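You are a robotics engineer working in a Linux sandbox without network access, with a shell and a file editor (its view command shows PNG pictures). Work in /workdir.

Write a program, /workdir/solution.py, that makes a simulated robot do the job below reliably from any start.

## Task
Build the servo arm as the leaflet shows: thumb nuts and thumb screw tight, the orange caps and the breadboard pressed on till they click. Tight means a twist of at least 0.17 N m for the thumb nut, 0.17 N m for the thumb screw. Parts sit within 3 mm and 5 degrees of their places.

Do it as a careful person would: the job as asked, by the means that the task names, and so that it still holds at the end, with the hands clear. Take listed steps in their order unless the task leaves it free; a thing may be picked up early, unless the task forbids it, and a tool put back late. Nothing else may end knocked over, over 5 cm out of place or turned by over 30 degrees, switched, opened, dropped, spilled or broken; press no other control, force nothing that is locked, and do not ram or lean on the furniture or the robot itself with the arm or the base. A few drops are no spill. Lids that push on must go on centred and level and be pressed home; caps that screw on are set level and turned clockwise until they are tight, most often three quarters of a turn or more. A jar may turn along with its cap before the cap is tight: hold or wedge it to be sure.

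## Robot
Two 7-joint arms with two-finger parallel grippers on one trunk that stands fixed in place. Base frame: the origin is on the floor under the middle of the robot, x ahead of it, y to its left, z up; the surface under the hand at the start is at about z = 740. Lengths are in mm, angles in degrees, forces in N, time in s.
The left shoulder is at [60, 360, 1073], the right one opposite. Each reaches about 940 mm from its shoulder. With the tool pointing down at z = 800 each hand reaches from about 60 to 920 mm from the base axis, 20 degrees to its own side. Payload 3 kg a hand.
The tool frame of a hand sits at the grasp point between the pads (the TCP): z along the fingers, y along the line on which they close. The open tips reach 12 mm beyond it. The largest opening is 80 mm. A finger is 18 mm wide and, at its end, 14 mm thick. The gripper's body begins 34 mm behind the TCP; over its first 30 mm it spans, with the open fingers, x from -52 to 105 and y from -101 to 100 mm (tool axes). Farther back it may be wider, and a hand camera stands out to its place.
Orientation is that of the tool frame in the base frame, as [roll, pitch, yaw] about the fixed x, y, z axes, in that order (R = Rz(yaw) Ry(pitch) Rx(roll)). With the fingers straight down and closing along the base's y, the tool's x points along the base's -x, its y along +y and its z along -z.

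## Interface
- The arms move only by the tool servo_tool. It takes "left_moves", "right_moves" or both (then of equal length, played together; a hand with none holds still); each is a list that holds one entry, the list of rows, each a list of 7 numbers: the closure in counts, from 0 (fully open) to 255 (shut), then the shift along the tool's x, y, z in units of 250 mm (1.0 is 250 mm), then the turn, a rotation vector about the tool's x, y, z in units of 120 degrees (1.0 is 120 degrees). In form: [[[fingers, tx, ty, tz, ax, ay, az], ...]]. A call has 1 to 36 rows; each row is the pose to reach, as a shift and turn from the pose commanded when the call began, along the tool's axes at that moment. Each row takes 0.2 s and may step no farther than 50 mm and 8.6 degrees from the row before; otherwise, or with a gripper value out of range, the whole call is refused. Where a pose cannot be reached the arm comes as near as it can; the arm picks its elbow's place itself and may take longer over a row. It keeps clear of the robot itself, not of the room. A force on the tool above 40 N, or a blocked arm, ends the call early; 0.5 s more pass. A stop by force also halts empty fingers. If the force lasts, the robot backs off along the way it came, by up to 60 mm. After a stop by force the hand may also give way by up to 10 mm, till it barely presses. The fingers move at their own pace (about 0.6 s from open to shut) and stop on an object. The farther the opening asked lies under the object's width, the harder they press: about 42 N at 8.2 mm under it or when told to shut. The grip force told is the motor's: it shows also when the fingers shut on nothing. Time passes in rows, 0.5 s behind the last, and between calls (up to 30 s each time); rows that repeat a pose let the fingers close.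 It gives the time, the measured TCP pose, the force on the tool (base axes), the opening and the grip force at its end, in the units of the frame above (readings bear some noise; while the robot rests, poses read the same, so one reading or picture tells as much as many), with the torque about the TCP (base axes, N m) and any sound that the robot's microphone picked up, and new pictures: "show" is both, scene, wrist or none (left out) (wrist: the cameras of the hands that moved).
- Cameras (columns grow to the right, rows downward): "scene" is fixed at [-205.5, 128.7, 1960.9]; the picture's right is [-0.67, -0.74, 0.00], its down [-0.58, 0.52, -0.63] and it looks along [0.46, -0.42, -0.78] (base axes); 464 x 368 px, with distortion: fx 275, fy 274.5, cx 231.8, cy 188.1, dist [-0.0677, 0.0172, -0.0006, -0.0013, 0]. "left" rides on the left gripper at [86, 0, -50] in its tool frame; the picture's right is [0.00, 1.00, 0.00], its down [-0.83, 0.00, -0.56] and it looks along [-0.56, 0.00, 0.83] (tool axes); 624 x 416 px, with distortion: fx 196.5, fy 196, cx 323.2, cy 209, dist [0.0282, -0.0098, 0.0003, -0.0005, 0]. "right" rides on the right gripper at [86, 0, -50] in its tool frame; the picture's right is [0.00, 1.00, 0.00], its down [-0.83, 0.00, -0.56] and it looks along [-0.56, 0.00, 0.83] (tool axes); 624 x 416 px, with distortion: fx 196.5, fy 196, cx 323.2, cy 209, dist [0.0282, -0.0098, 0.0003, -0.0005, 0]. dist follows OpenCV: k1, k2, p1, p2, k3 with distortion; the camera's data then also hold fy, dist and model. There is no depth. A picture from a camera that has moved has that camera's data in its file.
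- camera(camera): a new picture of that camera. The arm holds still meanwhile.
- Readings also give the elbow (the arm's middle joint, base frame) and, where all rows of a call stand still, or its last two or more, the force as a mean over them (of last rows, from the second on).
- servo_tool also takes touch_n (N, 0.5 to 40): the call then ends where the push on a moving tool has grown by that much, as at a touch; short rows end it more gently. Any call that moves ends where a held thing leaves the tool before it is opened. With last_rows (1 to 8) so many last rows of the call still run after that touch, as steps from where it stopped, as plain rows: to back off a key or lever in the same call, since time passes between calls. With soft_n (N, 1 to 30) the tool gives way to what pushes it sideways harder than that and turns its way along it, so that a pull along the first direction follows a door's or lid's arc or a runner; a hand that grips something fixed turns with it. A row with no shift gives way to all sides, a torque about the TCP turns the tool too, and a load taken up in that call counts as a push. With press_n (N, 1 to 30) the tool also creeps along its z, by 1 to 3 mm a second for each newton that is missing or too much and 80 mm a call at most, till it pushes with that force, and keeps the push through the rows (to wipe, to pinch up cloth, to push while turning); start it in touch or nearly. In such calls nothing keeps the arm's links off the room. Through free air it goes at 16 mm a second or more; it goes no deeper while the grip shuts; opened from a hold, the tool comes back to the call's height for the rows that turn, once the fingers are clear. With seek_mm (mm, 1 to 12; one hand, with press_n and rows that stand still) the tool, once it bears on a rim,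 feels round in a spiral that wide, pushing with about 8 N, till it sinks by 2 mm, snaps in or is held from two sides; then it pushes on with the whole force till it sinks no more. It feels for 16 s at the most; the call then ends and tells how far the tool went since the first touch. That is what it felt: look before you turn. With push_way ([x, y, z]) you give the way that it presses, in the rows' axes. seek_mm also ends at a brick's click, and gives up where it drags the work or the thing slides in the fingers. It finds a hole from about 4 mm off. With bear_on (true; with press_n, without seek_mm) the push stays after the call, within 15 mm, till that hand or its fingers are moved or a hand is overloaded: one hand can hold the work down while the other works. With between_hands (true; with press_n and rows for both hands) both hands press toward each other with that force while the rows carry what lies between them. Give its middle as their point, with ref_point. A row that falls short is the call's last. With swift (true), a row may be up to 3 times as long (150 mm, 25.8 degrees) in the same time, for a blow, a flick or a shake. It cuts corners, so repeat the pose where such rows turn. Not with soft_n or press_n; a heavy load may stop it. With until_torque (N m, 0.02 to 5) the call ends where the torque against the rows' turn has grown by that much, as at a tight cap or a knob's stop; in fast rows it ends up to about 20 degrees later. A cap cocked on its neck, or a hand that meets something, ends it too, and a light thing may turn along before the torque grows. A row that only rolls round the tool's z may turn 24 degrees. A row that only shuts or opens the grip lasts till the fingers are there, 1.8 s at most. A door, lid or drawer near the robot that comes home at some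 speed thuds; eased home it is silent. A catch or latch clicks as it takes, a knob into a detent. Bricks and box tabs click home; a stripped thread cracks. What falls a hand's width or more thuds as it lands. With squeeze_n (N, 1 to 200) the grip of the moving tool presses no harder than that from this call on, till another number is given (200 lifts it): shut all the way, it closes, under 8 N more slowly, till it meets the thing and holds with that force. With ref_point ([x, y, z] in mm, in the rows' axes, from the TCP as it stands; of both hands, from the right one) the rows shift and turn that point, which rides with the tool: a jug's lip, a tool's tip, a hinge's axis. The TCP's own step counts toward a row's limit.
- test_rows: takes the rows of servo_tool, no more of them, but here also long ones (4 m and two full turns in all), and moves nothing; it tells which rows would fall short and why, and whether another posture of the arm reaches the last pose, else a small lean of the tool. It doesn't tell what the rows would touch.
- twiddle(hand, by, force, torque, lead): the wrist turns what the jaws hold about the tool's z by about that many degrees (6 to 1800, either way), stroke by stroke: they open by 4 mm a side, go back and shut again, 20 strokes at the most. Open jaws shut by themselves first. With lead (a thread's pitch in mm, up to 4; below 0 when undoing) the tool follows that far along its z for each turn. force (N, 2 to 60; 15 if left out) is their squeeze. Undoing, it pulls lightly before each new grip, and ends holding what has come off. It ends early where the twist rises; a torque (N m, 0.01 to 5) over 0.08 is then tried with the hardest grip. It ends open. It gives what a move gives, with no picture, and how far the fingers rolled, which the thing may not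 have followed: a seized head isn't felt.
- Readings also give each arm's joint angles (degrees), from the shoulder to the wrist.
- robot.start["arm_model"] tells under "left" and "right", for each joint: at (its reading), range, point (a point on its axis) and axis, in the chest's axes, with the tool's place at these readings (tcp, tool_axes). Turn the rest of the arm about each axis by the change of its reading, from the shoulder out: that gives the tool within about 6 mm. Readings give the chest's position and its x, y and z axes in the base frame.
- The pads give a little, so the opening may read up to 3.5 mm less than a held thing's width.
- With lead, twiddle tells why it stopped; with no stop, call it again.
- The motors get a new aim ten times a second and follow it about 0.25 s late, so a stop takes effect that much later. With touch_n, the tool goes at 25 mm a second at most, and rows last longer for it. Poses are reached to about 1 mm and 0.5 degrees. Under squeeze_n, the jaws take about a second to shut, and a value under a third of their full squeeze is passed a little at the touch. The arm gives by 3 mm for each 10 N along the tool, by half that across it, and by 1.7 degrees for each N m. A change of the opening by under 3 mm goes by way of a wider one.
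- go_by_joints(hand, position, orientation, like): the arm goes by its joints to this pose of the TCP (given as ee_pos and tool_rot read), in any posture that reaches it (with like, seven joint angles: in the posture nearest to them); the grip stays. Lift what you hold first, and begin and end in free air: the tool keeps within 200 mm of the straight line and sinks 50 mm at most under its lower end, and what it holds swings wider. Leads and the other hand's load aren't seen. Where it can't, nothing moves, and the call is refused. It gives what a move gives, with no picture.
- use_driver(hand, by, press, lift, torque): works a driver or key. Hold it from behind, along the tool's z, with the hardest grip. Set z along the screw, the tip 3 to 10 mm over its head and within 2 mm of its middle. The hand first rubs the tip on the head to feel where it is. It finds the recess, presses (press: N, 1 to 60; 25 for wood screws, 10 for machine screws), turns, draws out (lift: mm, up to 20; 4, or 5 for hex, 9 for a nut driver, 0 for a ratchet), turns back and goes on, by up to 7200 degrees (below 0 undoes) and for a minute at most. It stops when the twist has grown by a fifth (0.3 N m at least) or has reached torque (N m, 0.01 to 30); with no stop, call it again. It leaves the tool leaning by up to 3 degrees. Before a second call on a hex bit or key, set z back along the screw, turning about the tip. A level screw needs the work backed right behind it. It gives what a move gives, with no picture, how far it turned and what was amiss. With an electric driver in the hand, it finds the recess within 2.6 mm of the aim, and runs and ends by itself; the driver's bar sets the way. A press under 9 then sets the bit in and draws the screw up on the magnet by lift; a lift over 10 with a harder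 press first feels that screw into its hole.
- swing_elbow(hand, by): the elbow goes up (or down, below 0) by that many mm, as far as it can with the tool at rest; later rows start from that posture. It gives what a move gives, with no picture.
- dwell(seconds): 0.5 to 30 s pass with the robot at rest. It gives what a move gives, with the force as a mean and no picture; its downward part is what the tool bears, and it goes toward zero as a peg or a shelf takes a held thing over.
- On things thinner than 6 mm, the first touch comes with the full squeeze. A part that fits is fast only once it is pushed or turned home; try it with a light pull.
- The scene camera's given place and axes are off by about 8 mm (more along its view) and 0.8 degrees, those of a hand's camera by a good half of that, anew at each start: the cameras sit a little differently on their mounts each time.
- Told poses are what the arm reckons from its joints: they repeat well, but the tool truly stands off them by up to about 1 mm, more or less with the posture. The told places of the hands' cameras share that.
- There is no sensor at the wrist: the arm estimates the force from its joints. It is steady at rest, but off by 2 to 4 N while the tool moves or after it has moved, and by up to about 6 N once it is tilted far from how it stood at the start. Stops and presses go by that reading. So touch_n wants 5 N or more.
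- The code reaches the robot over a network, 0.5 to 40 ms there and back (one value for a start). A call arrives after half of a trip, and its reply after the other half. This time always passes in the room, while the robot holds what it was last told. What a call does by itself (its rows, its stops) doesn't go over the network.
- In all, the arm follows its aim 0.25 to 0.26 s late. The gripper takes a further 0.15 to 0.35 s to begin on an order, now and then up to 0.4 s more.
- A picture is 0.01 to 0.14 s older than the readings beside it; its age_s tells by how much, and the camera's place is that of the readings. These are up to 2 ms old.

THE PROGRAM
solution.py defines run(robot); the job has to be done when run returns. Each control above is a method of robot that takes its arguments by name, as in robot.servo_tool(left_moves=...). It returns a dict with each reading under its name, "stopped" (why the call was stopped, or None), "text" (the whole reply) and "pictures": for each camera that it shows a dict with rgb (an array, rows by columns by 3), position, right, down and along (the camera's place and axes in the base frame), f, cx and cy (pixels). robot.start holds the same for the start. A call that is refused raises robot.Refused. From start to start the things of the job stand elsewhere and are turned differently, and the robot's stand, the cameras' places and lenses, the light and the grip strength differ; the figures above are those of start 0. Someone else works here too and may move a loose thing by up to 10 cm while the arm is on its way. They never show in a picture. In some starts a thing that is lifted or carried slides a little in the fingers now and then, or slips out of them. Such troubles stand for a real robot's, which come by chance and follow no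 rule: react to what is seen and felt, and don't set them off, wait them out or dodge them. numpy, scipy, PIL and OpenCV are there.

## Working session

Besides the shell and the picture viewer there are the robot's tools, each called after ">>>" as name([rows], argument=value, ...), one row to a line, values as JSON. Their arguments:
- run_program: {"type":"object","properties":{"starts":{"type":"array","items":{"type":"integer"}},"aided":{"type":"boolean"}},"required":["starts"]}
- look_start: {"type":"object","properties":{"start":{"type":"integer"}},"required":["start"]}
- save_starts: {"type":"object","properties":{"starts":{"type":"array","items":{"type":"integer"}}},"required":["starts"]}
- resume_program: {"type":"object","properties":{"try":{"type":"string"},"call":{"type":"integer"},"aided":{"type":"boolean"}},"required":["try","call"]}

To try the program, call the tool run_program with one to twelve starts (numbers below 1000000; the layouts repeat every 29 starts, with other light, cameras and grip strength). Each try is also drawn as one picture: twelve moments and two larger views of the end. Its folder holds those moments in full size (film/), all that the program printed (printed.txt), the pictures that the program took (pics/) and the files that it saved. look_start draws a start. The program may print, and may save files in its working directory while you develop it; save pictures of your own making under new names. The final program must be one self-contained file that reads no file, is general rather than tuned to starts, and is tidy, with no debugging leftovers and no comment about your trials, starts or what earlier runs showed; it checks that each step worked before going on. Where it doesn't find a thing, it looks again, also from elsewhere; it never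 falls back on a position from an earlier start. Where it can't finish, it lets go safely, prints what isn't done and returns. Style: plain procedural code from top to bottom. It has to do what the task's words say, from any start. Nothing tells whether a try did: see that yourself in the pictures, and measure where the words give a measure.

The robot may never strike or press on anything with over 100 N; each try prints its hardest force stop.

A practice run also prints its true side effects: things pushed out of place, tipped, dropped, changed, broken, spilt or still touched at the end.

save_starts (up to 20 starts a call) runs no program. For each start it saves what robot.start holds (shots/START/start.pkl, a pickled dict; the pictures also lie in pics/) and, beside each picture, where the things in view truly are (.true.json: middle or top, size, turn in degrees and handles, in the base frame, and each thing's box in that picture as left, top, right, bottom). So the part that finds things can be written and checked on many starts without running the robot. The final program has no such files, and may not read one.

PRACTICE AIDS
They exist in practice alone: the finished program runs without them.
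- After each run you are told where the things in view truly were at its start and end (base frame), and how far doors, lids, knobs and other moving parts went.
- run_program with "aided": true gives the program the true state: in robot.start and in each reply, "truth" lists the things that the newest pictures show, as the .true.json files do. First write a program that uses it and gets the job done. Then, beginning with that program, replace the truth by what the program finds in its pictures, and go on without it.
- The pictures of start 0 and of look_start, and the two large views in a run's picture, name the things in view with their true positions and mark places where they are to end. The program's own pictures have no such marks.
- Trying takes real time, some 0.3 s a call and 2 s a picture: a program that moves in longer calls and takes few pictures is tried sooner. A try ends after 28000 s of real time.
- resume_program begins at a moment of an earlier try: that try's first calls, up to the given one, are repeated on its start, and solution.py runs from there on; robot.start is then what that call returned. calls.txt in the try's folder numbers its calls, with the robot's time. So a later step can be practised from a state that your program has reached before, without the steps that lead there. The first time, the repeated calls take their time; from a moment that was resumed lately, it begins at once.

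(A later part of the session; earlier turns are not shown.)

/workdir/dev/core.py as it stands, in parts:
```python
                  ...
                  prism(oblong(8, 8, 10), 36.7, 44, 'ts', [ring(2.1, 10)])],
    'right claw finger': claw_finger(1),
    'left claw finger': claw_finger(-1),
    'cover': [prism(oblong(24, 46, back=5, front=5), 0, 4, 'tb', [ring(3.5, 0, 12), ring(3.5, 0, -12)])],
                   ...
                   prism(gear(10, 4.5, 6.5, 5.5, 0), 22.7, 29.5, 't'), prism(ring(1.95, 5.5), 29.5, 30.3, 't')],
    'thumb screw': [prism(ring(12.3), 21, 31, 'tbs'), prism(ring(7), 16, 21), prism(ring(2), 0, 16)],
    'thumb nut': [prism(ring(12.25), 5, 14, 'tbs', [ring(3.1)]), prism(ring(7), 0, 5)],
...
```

```bash
cd /workdir && for s in 13 19 20; do echo == $s; awk '/^=== horn/{p=1} p' runs/029_start$s/log.txt | grep '^===\|LOOK' | sed -E 's/SUB //g; s/dz[-0-9.]+ mat[0-9.]+ //; s/right claw finger/RF/g; s/left claw finger/LF/g; s/thumb screw/screw/g' | grep -v '^  LOOK [0-9]* [a-zA-Z ]* [01]\.[0-9]* d\[[-0-9. ]*\]; [^A-Z]*T-[a-z ]*\[[-0-9. ]*\][-0-9]* [0-9.]*s' | sed -E 's/[a-z ]{3,5}:[0-9]+; //g' | cut -c1-215 | head -44; done 2>&1 | head -60
```

```text
== 13
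=== horn call 390 t 637 real 1262
  LOOK 393claw servo 0.70 d[-0.8 -0.2 -0.0]; T-claw [-0.4 0.1 -0.4]0 1.8s
  LOOK 407claw servo 0.69 d[0.3 0.6 0.0]; T-claw [-0.4 -0.4 -0.2]-0 2.0s
  LOOK 411boom 0.84 d[0.2 0.5 0.1]; T-boom[-0.2 -0.1 -0.6]-0 2.0s
  LOOK 418 HELD boom 0.83 d[0.0 0.0 0.7] r[0.0 -0.1 -0.1]; T-base[-0.4 0.2 -0.7]-0; T-boom[0.4 0.4 -0.4]-0 2.0s
  LOOK 420 HELD boom 0.84 d[-0.1 0.0 0.1] r[0.1 0.0 0.0]; T-base[-0.4 0.2 -0.7]-0; T-boom[-0.3 -0.1 -0.3]-0 1.8s
  LOOK 429 base 0.95 d[0.3 0.2 -0.2]; boom 0.87 d[0.4 0.0 -0.3]; horn 0.27 d[0.3 0.2 -0.2]; T-base[-0.3 -0.2 -0.5]-0; T-boom[-0.9 0.2 -0.4]-0; T-horn[-0.3 -0.3 0.1]-5 2.0s
=== boom call 429 t 685 real 1331
  LOOK 433 screw 0.77 d[0.3 0.7 -0.0] 1.9s
  LOOK 441 base 0.74 d[0.3 -0.5 0.1]; boom 0.77 d[0.6 -0.3 0.1]; HELD screw 0.43 d[0.2 0.1 0.2] r[0.0 -0.1 0.0]; T-base[-0.8 0.1 -0.3]-0; T-boom[-1.2 0.2 -0.2]-0 2.4s
  LOOK 443 base 0.69 d[0.4 0.6 -0.0]; boom 0.77 d[0.5 0.6 0.0]; HELD screw 0.50 d[-0.0 -0.0 0.1] r[-0.1 0.2 0.0]; T-base[-0.2 -0.4 -0.4]-0; T-boom[-0.6 -0.3 -0.3]-0 2.5s
  LOOK 481 base 0.74 d[0.3 0.2 0.0]; boom 0.70 d[0.3 1.2 1.0]; screw 0.56 d[0.1 -0.0 1.0]; T-base[-0.0 -0.6 -0.3]-0; T-boom[-0.4 -0.6 -0.2]-1 2.0s
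=== screw call 481 t 803 real 1670
  LOOK 484claw servo 0.61 d[-0.7 -1.0 -0.1]; T-claw [-0.1 -0.7 -0.4]-0 1.8s
  LOOK 492 base 0.96 d[0.1 0.6 -0.2]; boom 0.83 d[-0.0 0.9 0.3]; HELD claw servo 0.51 d[-0.2 0.0 0.1] r[0.1 0.5 0.0]; T-base[-0.2 -0.6 -0.6]-0; T-boom[-0.1 -0.5 -0.5]-1; T-claw [0.4 0.0 0.4]-0 2.1s
  LOOK 494 base 0.95 d[-0.2 0.0 -0.0]; boom 0.85 d[-0.2 0.3 0.2]; HELD claw servo 0.48 d[0.1 0.2 0.0] r[0.2 -0.1 -0.0]; T-base[-0.2 -0.5 -0.4]-0; T-boom[0.2 -0.3 -0.2]-1; T-claw [-0.2 -0.5 0.4]0 tilt1 1.9s
  LOOK 500 base 0.95 d[0.1 0.2 -0.1]; boom 0.88 d[0.0 0.3 0.1]; claw servo 0.50 d[-0.0 0.4 0.1]; T-base[0.1 -0.6 -0.4]-0; T-boom[0.5 -0.3 -0.2]-1; T-claw [0.3 -0.2 -0.7]0 2.2s
=== claw servo call 500 t 829 real 1709
  LOOK 503RF 0.64 d[0.1 -1.8 0.1]; T-right[0.4 0.7 -0.2]-0 2.1s
  LOOK 513 base 0.79 d[0.1 0.9 -0.2]; boom 0.84 d[0.1 0.8 -0.2]; HELD RF 0.68 d[0.2 -0.3 0.4] r[-0.6 0.1 0.2]; T-base[-0.7 -0.8 -0.1]0; T-boom[0.1 -0.6 0.0]-0; T-right[0.0 0.3 -0.4]-0 tilt2 2.7s
  LOOK 515 base 0.67 d[-0.2 0.3 -0.3]; boom 0.80 d[-0.2 0.1 -0.3]; HELD RF 0.77 d[0.1 0.0 0.1] r[0.0 -0.1 0.1]; T-base[-0.4 -0.6 -0.3]-0; T-boom[0.2 -0.4 -0.2]-0; T-right[0.7 0.3 -0.1]-0 tilt2 2.2s
  LOOK 525 base 0.77 d[-0.2 0.3 -0.0]; boom 0.80 d[-0.2 0.2 -0.1]; RF 0.54 d[-0.4 0.1 -0.1]; T-base[-0.1 -0.5 -0.1]-0; T-boom[0.4 -0.2 0.0]-1; T-right[0.6 0.2 -0.2]0 2.1s
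=== RF call 525 t 859 real 1749
  LOOK 528LF 0.61 d[0.2 0.4 0.2]; T-left [-0.2 0.5 -0.2]-0 1.7s
  LOOK 536 base 0.85 d[-0.5 -0.3 0.1]; boom 0.75 d[-0.5 -0.2 0.0]; HELD LF 0.60 d[-0.1 -0.2 1.4] r[-0.4 0.4 0.0]; T-base[-0.2 -0.6 0.0]-0; T-boom[0.3 -0.2 0.2]-1; T-left [-0.4 -0.0 0.9]1 tilt1 2.0s
  LOOK 538 base 0.76 d[-0.0 0.2 -0.0]; boom 0.69 d[-0.0 0.1 -0.1]; HELD LF 0.82 d[0.0 -0.1 -0.0] r[-0.2 -0.0 -0.1]; T-base[0.0 -0.5 0.1]-0; T-boom[0.5 -0.2 0.2]-1; T-left [0.1 0.2 0.1]0 tilt1 2.2s
  LOOK 546 base 0.76 d[0.1 0.1 -0.0]; boom 0.65 d[0.1 0.1 -0.0]; LF 0.56 d[-0.0 -0.4 -0.7]; T-base[0.1 -0.6 0.3]-0; T-boom[0.5 -0.3 0.4]-1; T-left [-0.9 -0.2 0.2]-0 2.1s
=== LF call 546 t 885 real 1784
  LOOK 558 base 0.87 d[-0.1 0.4 0.1]; boom 0.71 d[-0.1 0.4 0.1]; HELD cover 0.81 d[0.2 -0.0 0.2] r[-0.4 -0.1 0.1]; T-base[0.1 -0.6 0.2]-0; T-boom[0.6 -0.3 0.4]-1; T-cover[0.4 -0.5 0.2]1 tilt1 2.6s
  LOOK 560 base 0.86 d[0.2 -0.3 0.0]; boom 0.66 d[0.2 -0.3 0.1]; HELD cover 0.83 d[0.0 0.0 0.0] r[-0.1 0.1 0.0]; T-base[-0.3 -0.9 0.2]-0; T-boom[0.3 -0.5 0.4]-1; T-cover[-0.3 -1.0 0.3]0 2.7s
  LOOK 567 base 0.87 d[-0.1 0.0 0.1]; boom 0.81 d[-0.1 0.2 0.1]; cover 0.87 d[-0.1 0.3 0.0]; T-base[-0.2 -0.8 0.1]-0; T-boom[0.5 -0.4 0.3]-0; T-cover[0.1 -0.9 0.1]0 2.4s
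=== cover call 567 t 912 real 1824
  LOOK 570cap 0.86 d[-0.4 -0.0 0.0] 5.0s
  LOOK 578 base 0.68 d[0.0 0.4 -0.1]; boom 0.69 d[-0.1 0.5 0.2]; HELD cap 0.21 d[0.0 0.0 -0.0] r[-0.0 -0.0 -0.0]; T-base[-0.2 -0.8 -0.4]-0; T-boom[0.6 -0.3 -0.2]-0 2.5s
  LOOK 580 base 0.66 d[-0.1 0.1 -0.1]; boom 0.64 d[-0.1 -0.0 -0.0]; HELD cap 0.36 d[-0.0 0.0 -0.0] r[0.0 0.0 -0.0]; T-base[-0.1 -0.7 -0.2]-0; T-boom[0.6 -0.2 -0.1]-0 2.5s
  LOOK 590 base 0.67 d[-0.1 0.1 0.1]; boom 0.71 d[-0.2 0.2 0.2]; cap 0.78 d[-0.3 0.4 0.2]; T-base[0.0 -0.6 -0.3]-0; T-boom[-0.2 0.1 -0.1]-0 2.0s
=== cap call 590 t 942 real 1880
  LOOK 593 cap 0.90 d[-0.1 -0.1 -0.0] 1.8s
  LOOK 601 base 0.77 d[-0.1 0.1 -0.1]; boom 0.71 d[-0.1 -0.0 -0.0]; HELD cap 0.31 d[-0.0 -0.0 0.0] r[0.0 -0.0 -0.0];T-base[0.0 -0.6 -0.3]-0; T-boom[-0.3 0.1 -0.2]-0 2.7s
  LOOK 603 base 0.75 d[0.0 -0.3 0.2]; boom 0.72 d[-0.0 -0.1 0.0]; HELD cap 0.52 d[0.0 -0.0 0.9] r[-0.0 -0.0 0.0];T-base[-0.2 -0.6 -0.3]-0; T-boom[-0.4 0.2 -0.2]-0 2.3s
  LOOK 613 base 0.83 d[-0.1 0.2 -0.1]; boom 0.69 d[-0.1 0.0 -0.0]; cap 0.84 d[-0.1 0.2 -0.0];T-base[-0.1 -0.6 -0.3]-0; T-boom[-0.4 0.2 -0.2]-0 2.0s
=== cap call 613 t 971 real 1933
  LOOK 618 breadboard 0.87 d[-0.0 -0.6 0.0] 1.4s
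  LOOK 627 base 0.75 d[-0.8 0.0 0.1]; HELD breadboard 0.72 d[0.1 -0.0 0.3] r[-0.1 -0.0 -0.2]; T-base[-0.6 0.2 0.2]-0; T-bread[-0.4 -0.5 0.2]-1 1.8s
== 19
=== horn call 400 t 648 real 1234
  LOOK 403claw servo 0.78 d[-0.2 -0.5 0.0]; T-claw [0.5 -0.1 1.3]-0 1.8s
  LOOK 414claw servo 0.80 d[0.7 -0.3 0.0]; T-claw [0.7 0.3 1.7]0 1.9s
  LOOK 418boom 0.92 d[-0.8 -0.1 0.1]; T-boom[0.6 0.6 1.5]-0 1.8s
  LOOK 425 HELD boom 0.92 d[-0.1 0.0 -0.1] r[-0.0 0.1 -0.1]; T-base[1.4 1.2 0.7]0; T-boom[0.8 0.4 0.9]0; T-horn[0.9 0.6 1.4]2 1.9s
  LOOK 427 base 0.84 d[1.5 -0.2 -0.1]; HELD boom 0.88 d[0.0 -0.0 0.0] r[-0.0 -0.0 -0.0]; T-base[1.1 -0.3 0.7]0; T-boom[0.3 0.2 0.6]-0; T-horn[0.7 -0.9 1.4]2 2.3s
  LOOK 437 base 0.93 d[0.1 0.4 0.0]; boom 0.87 d[0.3 0.6 0.2]; horn 0.76 d[0.2 0.4 0.1]; T-base[1.5 -0.4 0.8]0; T-boom[0.2 0.3 1.0]0; T-horn[1.1 -0.1 1.5]0 1.8s
=== boom call 437 t 695 real 1303
  LOOK 441 screw 0.90 d[-0.6 1.6 0.0] 1.7s
  LOOK 453 base 0.84 d[1.3 0.2 0.0]; boom 0.86 d[1.8 0.7 0.1]; HELD screw 0.56 d[0.0 -0.1 0.0] r[-0.1 0.1 -0.0]; T-base[1.1 -0.1 1.0]0; T-boom[0.4 0.1 1.2]0 2.2s
  LOOK 455 base 0.77 d[-0.0 0.1 0.0]; boom 0.90 d[0.1 0.0 0.0]; HELD screw 0.57 d[-0.1 0.0 -0.1] r[0.0 0.1 0.0]; T-base[1.2 -0.0 1.2]0; T-boom[0.4 -0.0 1.4]0 2.3s
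  LOOK 491 base 0.85 d[0.8 0.7 0.2]; boom 0.88 d[0.7 1.8 1.0]; screw 0.58 d[0.4 0.3 1.0]; T-base[0.9 -0.8 1.1]0; T-boom[0.1 0.3 1.4]-1 2.4s
=== screw call 491 t 817 real 1703
  LOOK 494claw servo 0.85 d[-1.9 -0.9 0.1]; T-claw [0.8 0.1 1.8]0 1.9s
```

```bash
cd /workdir && for s in 13 14 19 20 21 11; do echo == $s; awk '/^=== breadboard/{p=1} p' runs/029_start$s/log.txt | grep 'REL\|LOOK' | sed -E 's/SUB //g; s/dz[-0-9.]+ mat[0-9.]+ //; s/right claw finger/RF/g; s/left claw finger/LF/g; s/thumb screw/screw/g; s/counte.*horn/horn/; s/cover \[.*//' | sed -E 's/[a-z ]{3,5}:[0-9]+; //g' | cut -c1-250 | head -4; done 2>&1; grep -c pinch runs/026*/log.txt
```

```text
== 13
  REL base [770.3 -19.8 749.4] -92.3 boom [58.2 3.2 61.9 2.2]; clamp [-20.2 0.8 37.9 0.1]; mount [-20.5 0.8 33.0 0.2]; horn [-9.9 0.6 50.2 -5.2]; claw s [89.4 -1.3 50.5 2.3]; thumb  [-10.2 0.7 50.9 2.2]; thumb  [21.9 0.1 46.0 -0.0]; thumb  [-62.0 0.2
  LOOK 641 base 0.74 d[1.3 0.4 0.1]; boom 0.80 d[1.4 0.3 -0.0]; RF 0.69 d[1.3 0.6 0.6]; LF 0.61 d[1.3 0.6 0.5]; T-base[-0.4 -1.2 0.4]-0; T-boom[-0.5 -0.5 0.5]-0; T-right[1.1 -0.8 0.5]-0; T-left [-0.2 -0.1 0.4]0 2.0s
  LOOK 656 base 0.30 d[0.2 -0.1 -1.9]; boom 0.77 d[0.1 -2.5 -2.2]; RF 0.45 d[-0.2 -5.5 -1.5]; LF 0.33 d[0.6 -5.8 -2.2]; T-base[-0.5 -1.4 0.7]-2; T-boom[0.0 -0.6 0.9]-0; T-right[1.7 -0.4 0.8]0; T-left [-0.0 -0.6 0.7]-0 2.2s
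  LOOK 668 base 0.27 d[0.2 -2.1 -0.1]; boom 0.57 d[0.1 -2.6 -0.5]; RF 0.60 d[0.1 -3.1 -0.2]; LF 0.44 d[0.2 -3.4 -0.7]; T-base[-2.6 -1.4 0.9]-2; T-boom[-0.5 -1.6 1.1]1; T-right[1.6 -0.3 1.0]0; T-left [0.5 -0.6 0.9]1 1.9s
== 14
  REL base [770.4 -19.7 749.4] -91.5 boom [58.7 3.3 61.9 2.4]; clamp [-19.9 0.1 37.8 0.3]; mount [-20.0 0.3 33.0 0.6]; horn [-10.1 0.7 50.2 0.5]; claw s [89.5 -1.1 50.6 2.5]; thumb  [-9.9 0.1 51.0 2.4]; thumb  [22.1 -0.2 45.9 -0.0]; thumb  [-62.1 0.2
  LOOK 601 base 0.87 d[-0.1 0.4 0.1]; boom 0.83 d[-0.0 0.2 -0.1]; RF 0.66 d[-0.1 0.1 0.2]; LF 0.65 d[-0.1 0.2 0.3]; T-base[-0.2 0.3 0.6]-0; T-boom[0.3 0.6 0.8]-0; T-right[1.1 1.5 0.7]0; T-left [0.6 1.7 0.6]1 2.0s
  LOOK 612 base 0.33 d[0.7 -2.7 -0.1]; boom 0.34 d[0.6 -2.9 -0.1]; RF 0.41 d[0.6 -3.2 -0.1]; LF 0.27 d[0.6 -3.1 -0.1]; T-base[-3.0 -0.3 0.9]-1; T-boom[-0.6 -0.1 1.1]2; T-right[2.9 -0.1 0.9]1; T-left [1.5 1.1 0.9]1 1.9s
  LOOK 627 base 0.37 d[0.5 -3.3 0.2]; boom 0.47 d[0.3 -3.6 -0.2]; RF 0.53 d[0.2 -4.2 -0.9]; LF 0.46 d[0.4 -4.2 -0.8]; T-base[-5.3 -0.8 1.1]1; T-boom[-2.1 -0.4 1.3]2; T-right[1.7 -0.3 1.1]1; T-left [0.3 0.6 1.1]1 2.4s
== 19
  REL base [768.8 -20.3 749.7] -90.7 boom [58.5 2.6 62.0 2.0]; clamp [-20.2 0.0 37.9 -0.3]; mount [-21.0 0.9 33.0 0.4]; horn [-10.0 0.5 50.3 -0.1]; claw s [89.9 -2.1 50.6 1.7]; thumb  [-10.3 -0.2 51.1 2.0]; thumb  [22.1 -0.2 45.9 -0.0]; thumb  [-61.9
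  LOOK 653 base 0.80 d[0.1 1.2 -0.0]; boom 0.80 d[0.1 0.9 -0.2]; RF 0.71 d[0.1 0.6 -0.0]; LF 0.78 d[0.1 0.6 -0.1]; T-base[1.0 -0.5 0.9]0; T-boom[0.6 1.0 1.1]0; T-right[1.3 0.4 1.0]-1; T-left [0.4 1.4 1.0]-0 1.8s
  LOOK 665 base 0.25 d[0.4 -0.3 -1.5]; boom 0.76 d[0.4 -2.1 -1.7]; RF 0.51 d[0.0 -4.4 -0.7]; LF 0.61 d[0.6 -3.5 0.2]; T-base[0.7 -0.9 1.1]-1; T-boom[0.4 -0.4 1.4]0; T-right[2.0 0.3 1.3]-0; T-left [0.9 0.7 1.2]1 2.0s
  LOOK 680 base 0.26 d[0.3 -1.4 -0.3]; boom 0.79 d[0.2 -2.0 -0.6]; RF 0.71 d[0.1 -1.7 1.3]; LF 0.70 d[0.2 -2.0 0.9]; T-base[-0.7 -1.1 1.1]-2; T-boom[0.4 -0.6 1.4]1; T-right[1.2 0.2 1.2]0; T-left [0.9 0.5 1.2]0 2.0s
== 20
  REL base [770.0 -18.0 748.8] -90.8 boom [58.5 4.0 62.0 1.8]; clamp [-20.4 0.9 37.9 0.0]; mount [-20.4 0.8 33.0 0.3]; horn [-9.9 1.4 50.2 0.1]; claw s [89.8 -1.2 50.6 1.6]; thumb  [-10.1 1.2 51.0 1.8]; thumb  [21.9 -0.2 45.9 0.0]; thumb  [-62.1 0.3 
  LOOK 624 base 0.78 d[0.4 1.0 0.1]; boom 0.85 d[0.4 0.8 -0.2]; RF 0.66 d[0.4 0.8 0.4]; LF 0.61 d[0.4 0.9 0.4]; T-base[0.0 0.6 0.0]0; T-boom[-0.0 1.0 0.2]-0; T-right[0.9 1.7 0.1]0; T-left [0.4 1.3 0.1]1 2.0s
  LOOK 638 base 0.40 d[0.6 -0.9 -1.9]; boom 0.84 d[0.6 -3.2 -2.2]; RF 0.42 d[0.1 -4.9 0.6]; LF 0.45 d[1.0 -5.7 -0.7]; T-base[-0.8 0.0 0.4]-2; T-boom[0.8 0.4 0.6]-0; T-right[1.0 0.6 0.5]-0; T-left [0.7 0.3 0.5]-0 2.0s
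  LOOK 651 base 0.34 d[-0.3 -0.6 -0.9]; boom 0.84 d[-0.3 -2.0 -1.2]; RF 0.41 d[-0.8 -3.1 -0.0]; LF 0.35 d[-0.1 -3.8 -1.2]; T-base[-1.5 0.4 0.3]-2; T-boom[0.9 0.8 0.5]0; T-right[0.9 1.3 0.4]-0; T-left [-0.1 1.5 0.4]-0 1.9s
== 21
  REL base [770.7 -17.5 748.3] -91.2 boom [58.0 3.9 61.9 2.3]; clamp [-20.7 0.3 38.0 0.7]; mount [-20.7 0.4 33.1 0.5]; horn [-10.6 1.2 50.2 0.9]; claw s [88.8 -0.5 50.6 2.2]; thumb  [-10.5 0.9 50.9 2.3]; thumb  [-62.3 0.2 45.9 -0.0]; thumb  [22.2 -0.
  LOOK 659 base 0.71 d[0.3 -0.0 -0.1]; boom 0.74 d[0.3 -0.2 -0.2]; RF 0.55 d[0.2 -0.2 0.4]; LF 0.63 d[0.3 -0.2 0.4]; T-base[-0.3 0.2 -0.3]-0; T-boom[0.2 1.2 -0.1]-0; T-right[0.8 1.5 -0.2]0; T-left [0.0 1.6 -0.2]0 2.1s
  LOOK 672 base 0.40 d[0.7 -0.6 -1.9]; boom 0.73 d[0.6 -3.0 -2.3]; RF 0.29 d[0.1 -6.5 -2.3]; LF 0.35 d[1.1 -6.5 -2.3]; T-base[-0.9 -0.4 0.2]-2; T-boom[0.2 0.6 0.4]1; T-right[0.4 1.4 0.3]-2; T-left [0.6 0.5 0.3]-1 1.9s
  LOOK 687 base 0.41 d[-0.3 -0.6 -0.1]; boom 0.82 d[-0.3 -1.0 -0.3]; RF 0.47 d[-0.3 0.0 2.2]; LF 0.64 d[-0.3 -0.5 1.3]; T-base[-1.6 -0.1 0.6]-2; T-boom[0.2 1.0 0.8]0; T-right[1.4 1.7 -0.3]0; T-left [0.1 0.8 -0.4]0 1.8s
== 11
  REL base [769.4 -20.9 749.6] -91.0 boom [58.2 0.6 61.9 -0.4]; clamp [-20.6 0.8 38.0 0.1]; mount [-20.6 0.8 32.9 0.1]; horn [-10.6 1.4 50.3 0.2]; claw s [89.2 -5.2 50.6 -0.2]; thumb  [-10.5 0.3 51.0 -0.4]; thumb  [22.1 -0.1 45.9 0.0]; thumb  [-62.0 
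  LOOK 648 base 0.78 d[-1.0 -0.1 0.1]; boom 0.80 d[-1.0 -0.1 -0.0]; RF 0.66 d[-1.0 0.0 0.4]; LF 0.66 d[-1.0 0.1 0.4]; T-base[0.3 0.1 0.8]0; T-boom[-0.2 1.0 1.0]-0; T-right[0.8 1.7 0.9]-0; T-left [-0.3 1.0 0.8]-0 2.0s
  REL base [769.3 -19.9 749.8] -90.9 boom [58.2 0.4 61.9 -0.5]; clamp [-20.6 0.8 38.0 0.1]; mount [-20.6 0.8 32.9 0.1]; horn [-10.6 1.4 50.3 0.2]; claw s [89.2 -5.4 50.6 -0.3]; thumb  [-10.6 0.3 51.0 -0.5]; thumb  [22.1 -0.1 45.9 0.0]; thumb  [-62.0 
runs/026_start10/log.txt:20
runs/026_start11/log.txt:13
runs/026_start13/log.txt:8
runs/026_start14/log.txt:0
runs/026_start15/log.txt:0
runs/026_start16/log.txt:8
runs/026_start18/log.txt:8
runs/026_start9/log.txt:20
```

```bash
cd /workdir && cat dev/src/30_see.py dev/src/40_find.py
```

```text
# ------------------------------------------------------------------ pictures

def prepare(picture, hand, place):
    """Readies a picture taken by `hand` from the hand pose `place`."""
    image = cv2.GaussianBlur(picture['rgb'].astype(np.float32), (0, 0), 0.6)
    lens = [float(value) for value in (picture['f'], picture['fy'], picture['cx'], picture['cy'], *picture['dist'])]
    return dict(image=image, field=edge_field(image), lens=lens, hand=hand, place=place,
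                shape=hand_shape(reading[hand + '_gripper_width']))


def edge_field(image):
    """How the edges of an image run, whatever their contrast: twice their angle, as a complex number."""
    dx = cv2.Sobel(image, cv2.CV_32F, 1, 0) / 8
    dy = cv2.Sobel(image, cv2.CV_32F, 0, 1) / 8
    xx, yy, xy = (np.einsum('ijk,ijk->ij', a, b) for a, b in ((dx, dx), (dy, dy), (dx, dy)))
    return (xx - yy + 2j * xy) / (xx + yy + 30)


def camera_of(picture):
    return picture['place'] @ mounts[picture['hand']]


def project(picture, points):
    fx, fy, cx, cy, k1, k2, p1, p2, k3 = picture['lens']
    seen = carry(inv(camera_of(picture)).astype(points.dtype), points)
    ray = (seen[..., 0] + 1j * seen[..., 1]) / np.maximum(seen[..., 2], 1)
    r2 = np.minimum(abs(ray) ** 2, 4.5)
    skew = p2 + 1j * p1
    ray = ray * (1 + k1 * r2 + k2 * r2 ** 2 + k3 * r2 ** 3) + 2 * skew * r2 + np.conj(skew) * ray ** 2 * (r2 < 4.5)
    return fx * ray.real + cx + 1j * (fy * ray.imag + cy)


def sample(image, pixels, how=cv2.INTER_LINEAR):
    if np.iscomplexobj(image):
        return sample(image.view(np.float32).reshape(*image.shape, 2), pixels, how) @ np.array([1, 1j], np.complex64)
    return cv2.remap(image, pixels.real.astype(np.float32), pixels.imag.astype(np.float32), how)


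def hidden(solid, points, eye):
    """Which points a prism hides from the eye, all in the prism's frame."""
    start = points @ solid['faces'][:, :3].T + solid['faces'][:, 3] + 0.1
    rate = (eye - points) @ solid['faces'][:, :3].T
    share = -start / np.where(abs(rate) < 1e-9, 1e-9, rate)
    return np.where(rate < 0, share, 0).max(1) < np.where(rate < 0, 1, share).min(1)


def in_sight(picture, points, others):
    """Which points lie in the picture, and behind neither the hand nor any of the other parts."""
    height, width = picture['field'].shape
    pixels = project(picture, points)
    clear = (abs(pixels.real - width / 2) < width / 2 - 6) & (abs(pixels.imag - height / 2) < height / 2 - 6)
    eye = camera_of(picture)[:3, 3]
    screens = [(picture['shape'], picture['place'])] + [(SHAPES[part['kind']], part['pose']) for part in others]
    for shape, place in screens:
        local, local_eye = carry(inv(place), points), carry(inv(place), eye)
        for solid in shape:
            low = np.r_[solid['outline'].min(0), solid['low']]
            high = np.r_[solid['outline'].max(0), solid['high']]
            near = clear & (np.maximum(local, local_eye) > low).all(1) & (np.minimum(local, local_eye) < high).all(1)
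            if near.any():
                clear[near] = ~hidden(solid, local[near], local_eye)
    return clear


def edges_facing(kind, eye):
    """The edges of a part by itself that an eye sees, in the part's frame."""
    edges = EDGES[kind]
    first, second = (((eye - edges[:, :3]) * edges[:, k:k + 3]).sum(1) > 0 for k in (6, 9))
    keep = np.where(edges[:, 5] == 1, first != second, first | second)
    for k, solid in enumerate(SHAPES[kind]):
        keep &= (edges[:, 12] == k) | ~hidden(solid, edges[:, :3], eye)
    return edges[keep]


def sighting(picture, kind, place, movers=(), others=(), within=260):
    """The edges that a picture should show of a part. `movers` are the (key, frame) pairs that may shift it."""
    eye = camera_of(picture)[:3, 3]
    edges = edges_facing(kind, carry(inv(place), eye))
    points, ways = carry(place, edges[:, :3]), edges[:, 3:6] @ place[:3, :3].T
    keep = (norm(points - eye, axis=1) < within) & in_sight(picture, points, others)
    return dict(picture=picture, points=points[keep], ways=ways[keep], movers=list(movers))


def motion(movers, shifts):
    """The motion, in the room's frame, that shifts give to a sighting with these movers."""
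    total = np.eye(4)
    for key, frame in movers:
        if key in shifts:
            total = total @ frame @ nudge(shifts[key]) @ inv(frame)
    return total


def outline_in_picture(seen, shifts):
    """A sighting's points, their pixels, the edges' normals there, and pixels per mm along the edges."""
    points = carry(motion(seen['movers'], shifts), seen['points'])
    pixels = project(seen['picture'], points)
    along = (project(seen['picture'], points + 0.01 * seen['ways']) - pixels) / 0.01
    return points, pixels, 1j * along / abs(along), abs(along)


def nearest_edges(picture, pixels, normals, window):
    """How far along each normal the picture's edge lies, and how strong it is."""
    steps = span(window + 1, 0.5)
    profile = sum(sample(picture['image'], pixels[:, None] + normals[:, None] * (steps + side), cv2.INTER_CUBIC)
                  for side in (-0.7j, 0.7j)) / 2
    slope = norm(profile[:, 2:] - profile[:, :-2], axis=2)
    before, here, after = slope[:, :-2], slope[:, 1:-1], slope[:, 2:]
    merit = (here >= after) * (here > before) * np.sqrt(here) * np.exp(-1.4 * (steps[2:-2] / window) ** 2)
    best = np.arange(len(pixels)), merit.argmax(1)
    bend = np.minimum(before[best] - 2 * here[best] + after[best], -1e-6)
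    offsets = steps[2:-2][best[1]] + np.clip(0.25 * (before[best] - after[best]) / bend, -0.5, 0.5)
    return offsets, here[best] * (merit[best] > 0)


def fit(sightings, slack, shifts=(), windows=(3.5, 3, 2.5, 2, 1.5, 1.5)):
    """The shifts that lay the sightings on their pictures' edges; `slack` is how far each is likely to go."""
    keys = list(slack)
    spread = np.maximum(np.concatenate([slack[key] for key in keys]), 1e-3)
    start = np.concatenate([dict(shifts).get(key, np.zeros(6)) for key in keys])
    now = start.copy()
    for window in windows:
        shifts = dict(zip(keys, now.reshape(-1, 6)))
        matrix, vector = np.diag(spread ** -2.0), (start - now) / spread ** 2
        for seen in sightings:
            if len(seen['points']) < 5:
                continue
            points, pixels, normals, scale = outline_in_picture(seen, shifts)
            offsets, strength = nearest_edges(seen['picture'], pixels, normals, window)
            weights = np.clip((strength - 3) / 15, 0, 1) * np.minimum(scale / 1.5, 1) / (2 + 32 * (offsets / window) ** 2)
            pull = np.stack([((project(seen['picture'], points + 0.01 * axis) - pixels) / normals).real / 0.01
                             for axis in np.eye(3)], 1)
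            rates = np.zeros((len(points), len(now)))
            for key, frame in seen['movers']:
                k = 6 * keys.index(key)
                rates[:, k:k + 3] = pull @ frame[:3, :3]
                rates[:, k + 3:k + 6] = np.radians(np.cross(points - frame[:3, 3], pull)) @ frame[:3, :3]
            matrix += rates.T @ (rates * weights[:, None])
            vector += rates.T @ (offsets * weights)
        now = now + np.linalg.solve(matrix, vector)
    return dict(zip(keys, now.reshape(-1, 6)))


def sweep(sightings, key, trials, shifts=()):
    """Of many trial shifts of one mover, the one with which the sightings suit their pictures best."""
    turns = Rotation.from_rotvec(trials[:, 3:], degrees=True).as_matrix()
    merit, count = np.zeros(len(trials)), 1
    for seen in sightings:
        if len(seen['points']) < 5:
            continue
        frame = dict(seen['movers'])[key]
        every = 1 + len(seen['points']) // 150
        points, _, normals, _ = (values[::every] for values in outline_in_picture(seen, shifts))
        moved = carry(frame, carry(inv(frame), points) @ turns.transpose(0, 2, 1) + trials[:, None, :3])
        merit += every * (sample(seen['picture']['field'], project(seen['picture'], moved)) @ normals ** -2).real
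        count += len(seen['points'])
    return trials[np.argmax(merit / count - 0.002 * norm(trials, axis=1))]


def support(sightings, shifts):
    """The share of the sightings' edges that the pictures bear out."""
    hits = [np.zeros(5)]
    for seen in sightings:
        if len(seen['points']) >= 5:
            _, pixels, normals, _ = outline_in_picture(seen, shifts)
            offsets, strength = nearest_edges(seen['picture'], pixels, normals, 1.5)
            agree = (sample(seen['picture']['field'], pixels[:, None])[:, 0] / normals ** 2).real
            hits.append((abs(offsets) < 0.8) & (strength > 4) & (agree > 0.1))
    return np.concatenate(hits).mean()


# ------------------------------------------------------------------ finding parts

def told_camera(picture):
    return np.vstack([np.array([picture[key] for key in ('right', 'down', 'along', 'position')]).T, (0, 0, 0, 1)])


def take_picture(hand):
    servo(hand, [hand_pose(hand)], show='wrist')
    return prepare(reading['pictures'][hand], hand, hand_pose(hand))


def level_field(pictures, area, z):
    """The edges that lie at height z, as a map of the area merged from the pictures."""
    xs, ys = np.meshgrid(*area)
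    points = np.dstack([xs, ys, np.full(xs.shape, z)]).astype(np.float32)
    coarse = cv2.resize(points, None, fx=0.2, fy=0.2)
    total, weights = 0, 0.1
    for picture in pictures:
        away = camera_of(picture)[:3, 3] - coarse
        weight = (away[..., 2] * 200 / norm(away, axis=2) ** 2) ** 3
        weight *= in_sight(picture, coarse.reshape(-1, 3), ()).reshape(weight.shape)
        weight = cv2.resize(weight.astype(np.float32), xs.shape[::-1])
        total = total + weight * edge_field(sample(picture['image'], project(picture, points)))
        weights = weights + weight
    field = total / weights
    return cv2.GaussianBlur(np.dstack([field.real, field.imag]), (0, 0), 0.7)


def likely_places(kind, z, pictures, area, fields, others):
    """The poses at height z, off the other parts, where a part's upper outlines suit the pictures best."""
    edges = edges_facing(kind, np.array([0, 0, 1e5]))
    edges = edges[edges[:, 11] == 1]
    edges = edges[np.minimum(*((edges[:, 3:5] * np.roll(edges[:, 3:5], k, 0)).sum(1) for k in (-1, 1))) > 0.6]
    levels = 2 * np.round((z + edges[:, 2]) / 2)
    pitch = area[0][1] - area[0][0]
    spots, twists = (edges[:, 0] + 1j * edges[:, 1]) / pitch, (edges[:, 6] + 1j * edges[:, 7]) ** 2
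    half = int(abs(spots).max()) + 2
    free = np.ones((len(area[1]), len(area[0])), np.float32)
    for part in others:
        cells = (carry(part['pose'], TOPS[part['kind']])[:, :2] - (area[0][0], area[1][0])) / pitch
        cv2.fillConvexPoly(free, cv2.convexHull(cells.astype(np.int32)), 0)
    free = cv2.erode(free, np.ones((3, 3)))[..., None]
    period = SYMMETRY.get(kind, 360) or 1
    found = []
    for yaw in np.arange(0, period, 120 / half):
        turn, merit = np.exp(1j * np.radians(yaw)), 0
        for level in np.unique(levels):
            here = levels == level
            if here.mean() < 0.08:
                continue
            if level not in fields:
                fields[level] = level_field(pictures, area, level)
            stencil = np.zeros((2 * half + 1, 2 * half + 1), np.complex64)
            cells = np.round(spots[here] * turn + half * (1 + 1j))
            np.add.at(stencil, (cells.imag.astype(int), cells.real.astype(int)), twists[here] * turn ** 2)
            padded = cv2.copyMakeBorder(fields[level] * free, half, half, half, half, cv2.BORDER_CONSTANT)
            merit = merit + cv2.matchTemplate(padded, np.dstack([stencil.real, stencil.imag]), cv2.TM_CCORR)
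        peaks = (merit == cv2.dilate(merit, np.ones((9, 9)))) & (merit > 0.5 * merit.max())
        found += [(merit[i, j], area[0][j], area[1][i], yaw) for i, j in zip(*np.nonzero(peaks))]
    kept = []
    for _, x, y, yaw in sorted(found, reverse=True):
        if all(np.hypot(x - a, y - b) > 8 or abs(wrap(yaw - c, min(period, 180))) > 30 for a, b, c in kept):
            kept.append((x, y, yaw))
        if len(kept) == (3 if half > 30 else 10):
            break
    return [pose(x, y, z, yaw + flip) for x, y, yaw in kept for flip in ((0, 180) if period == 360 else (0,))]


def check_place(kind, place, pictures, others):
    """Fits a part near a pose in the pictures that show it best: how well they bear it out, and its pose."""
    movers = [('part', place)]
    distances = [norm(camera_of(picture)[:3, 3] - place[:3, 3]) for picture in pictures]
    views = [(sighting(pictures[k], kind, place, movers, others, 400), distances[k]) for k in np.argsort(distances)[:6]]
    views = [seen for seen, _ in sorted(views, key=lambda view: -len(view[0]['points']) / view[1] ** 2)[:4]]
    turn = 5 if SYMMETRY.get(kind, 360) else 0
    rough = sweep(views, 'part', grid(span(4.5, 1.5), span(4.5, 1.5), [0], [0], [0], span(2 * turn, 5)))
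    shifts = fit(views, {'part': (3, 3, 0.3, 0, 0, turn)}, {'part': rough}, (3, 2.5, 2, 1.5))
    return support(views, shifts), place @ nudge(shifts['part'] * (1, 1, 0, 1, 1, 1))


def find(kind, pictures, area, fields, least=0.48):
    """Adds a part of this kind that the pictures show on the mat and that is not known yet."""
    others = [part for part in parts if part['state'] != 'held']
    for lift in {PROPPED.get(kind, 0): None, 0: None}:
        places = likely_places(kind, mat['height'] + lift, pictures, area, fields, others)
        merit, place = max((check_place(kind, place, pictures, others) for place in places),
                           key=lambda result: result[0], default=(0, None))
        if merit > least:
            parts.append(dict(kind=kind, pose=place, state='loose'))
            return parts[-1]
    return None


def missing_kinds():
    wanted = ['base'] + [step['kind'] for step in STEPS]
    have = [part['kind'] for part in parts]
    return [kind for kind in SHAPES for _ in range(wanted.count(kind) - have.count(kind))]


def pad_sighting(pictures):
    """The open fingers' pads in the mean of one camera's pictures, which blurs all else."""
    image = np.mean([picture['image'] for picture in pictures], 0)
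    starts, ends = np.vstack([PAD_EDGES, PAD_EDGES * (1, -1, 1)]).transpose(1, 0, 2)
    shares = np.linspace(0.15, 0.85, 30)[:, None, None]
    ways = (ends - starts) / norm(ends - starts, axis=1, keepdims=True)
    return dict(picture=dict(pictures[0], image=image, field=edge_field(image), place=np.eye(4)),
                points=(starts + shares * (ends - starts)).reshape(-1, 3), ways=np.tile(ways, (30, 1)),
                movers=[(pictures[0]['hand'], np.eye(4))])


def lift_all(by):
    mat['height'] += by
    for part in parts:
        if part['state'] != 'held':
            part['pose'] = raised(part['pose'], by)


def calibrate(pictures, pads, windows):
    """Fits the cameras' mounts, the mat's height and the known parts to all the pictures at once."""
    slack = {'mat': (0, 0, 4, 0, 0, 0)}
    sightings = list(pads)
    for hand in HANDS:
        slack[hand], slack[hand, 'arm'] = (2, 2, 2, 0.6, 0.6, 0.6), (0.5, 0.5, 0.5, 0, 0, 0)
    for k, part in enumerate(parts):
        slack[k] = (2, 2, 0, 0, 0, 1)
        others = [other for other in parts if other is not part]
        for n, picture in enumerate(pictures):
            hand, place = picture['hand'], picture['place']
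            slack['picture', n] = (0.3, 0.3, 0.3, 0.03, 0.03, 0.03)
            movers = [(hand, place), (('picture', n), place), ((hand, 'arm'), np.eye(4)), ('mat', np.eye(4)),
                      (k, part['pose'])]
            sightings.append(sighting(picture, part['kind'], part['pose'], movers, others))
    shifts = fit(sightings, slack, windows=windows)
    for hand in HANDS:
        mounts[hand] = inv(nudge(shifts[hand])) @ mounts[hand]
    for k, part in enumerate(parts):
        part['pose'] = part['pose'] @ nudge(shifts[k])
    lift_all(shifts['mat'][2])


def photograph_mat(rise=0, turn=0):
    """Pictures of the whole working area, taken by each hand over its half."""
    pictures = []
    for hand in HANDS:
        take_over(hand)
        closure[hand] = 0
        for x, y, yaw in ((670, 250, 0), (790, 230, 0), (760, 110, -90), (660, 180, -90), (660, 40, 0), (740, -10, -30)):
            move(hand, pose(x, y * SIDE[hand], mat['height'] + 130 + rise, (yaw + turn) * SIDE[hand]))
            pictures.append(take_picture(hand))
    return pictures


def search_mat(kind):
    """Photographs the mat anew, checks the loose parts, and finds those that have gone from their places."""
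    pictures = []
    for rise, turn in ((0, 0), (25, 25), (-10, -25)):
        pictures += photograph_mat(rise, turn)
        for part in [part for part in parts if part['state'] == 'loose']:
            merit, part['pose'] = check_place(part['kind'], part['pose'], pictures,
                                              [other for other in parts if other is not part])
            if merit < 0.45:
                forget(part)
        fields = {}
        for missing in missing_kinds():
            find(missing, pictures, (np.arange(520, 940, 1.5), np.arange(-420, 420, 1.5)), fields)
        if loose(kind):
            return
    raise Trouble('cannot find the ' + kind)


def survey():
    """Calibrates the hand cameras and finds the kit."""
    mat.update(height=747, rests=np.array([[700, 0, 810]]))
    for hand in HANDS:
        mounts[hand] = inv(hand_pose(hand)) @ told_camera(machine.start['pictures'][hand])
    pictures = photograph_mat()
    pads = [pad_sighting([picture for picture in pictures if picture['hand'] == hand]) for hand in HANDS]
    for hand, seen in zip(HANDS, pads):
        rough = sweep([seen], hand, grid(span(12, 1), span(12, 1), span(15, 1), [0], [0], [0]))
        mounts[hand] = inv(nudge(fit([seen], {hand: (3, 3, 3, 0, 0, 0)}, {hand: rough})[hand])) @ mounts[hand]
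    fields = {}
    for kind in ('base', 'boom', 'clamp', 'mount', 'counterweight', 'counterweight'):
        find(kind, pictures, (np.arange(530, 940, 2), np.arange(-410, 410, 2)), fields, least=0.35)
    calibrate(pictures, pads, (7, 6, 5, 5, 4, 4))
    calibrate(pictures, pads, (4, 3, 3, 2.5, 2, 2))
    parts.clear()
    for rise, turn in ((25, 25), (-10, -25), (None, None)):
        fields = {}
        for kind in missing_kinds():
            find(kind, pictures, (np.arange(550, 920, 1.5), np.arange(-390, 390, 1.5)), fields)
        if not missing_kinds():
            break
        if rise is None:
            raise Trouble('cannot find the ' + ', '.join(missing_kinds()))
        pictures += photograph_mat(rise, turn)
    calibrate(pictures, pads, (2.5, 2, 1.5, 1.5))
    built['base'] = next(part for part in parts if part['kind'] == 'base')
    built['base']['state'] = 'built'
    propped = [part for part in parts if part['pose'][2, 3] > mat['height'] + 1]
    mat['rests'] = np.vstack([rest_points(part) for part in propped] + [np.empty((0, 3))])
    mat['kit'] = cv2.convexHull(standing_points(parts)[:, :2].astype(np.float32))


def rest_points(part):
    """The top of the rests or the holder that a part came on."""
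    outlines, top = {
        'mount': ([oblong(8, 48, -30), oblong(8, 48, 30)], 0), 'clamp': ([oblong(8, 48, -30), oblong(8, 48, 30)], 0),
        'boom': ([oblong(8, 56, -45), oblong(8, 56, 55)], 0), 'cover': ([oblong(36, 8, 0, -12), oblong(36, 8, 0, 12)], 0),
        'thumb screw': ([ring(8)], 16)}[part['kind']]
    return carry(part['pose'], top_points([prism(outline, top - 1, top) for outline in outlines]))
```

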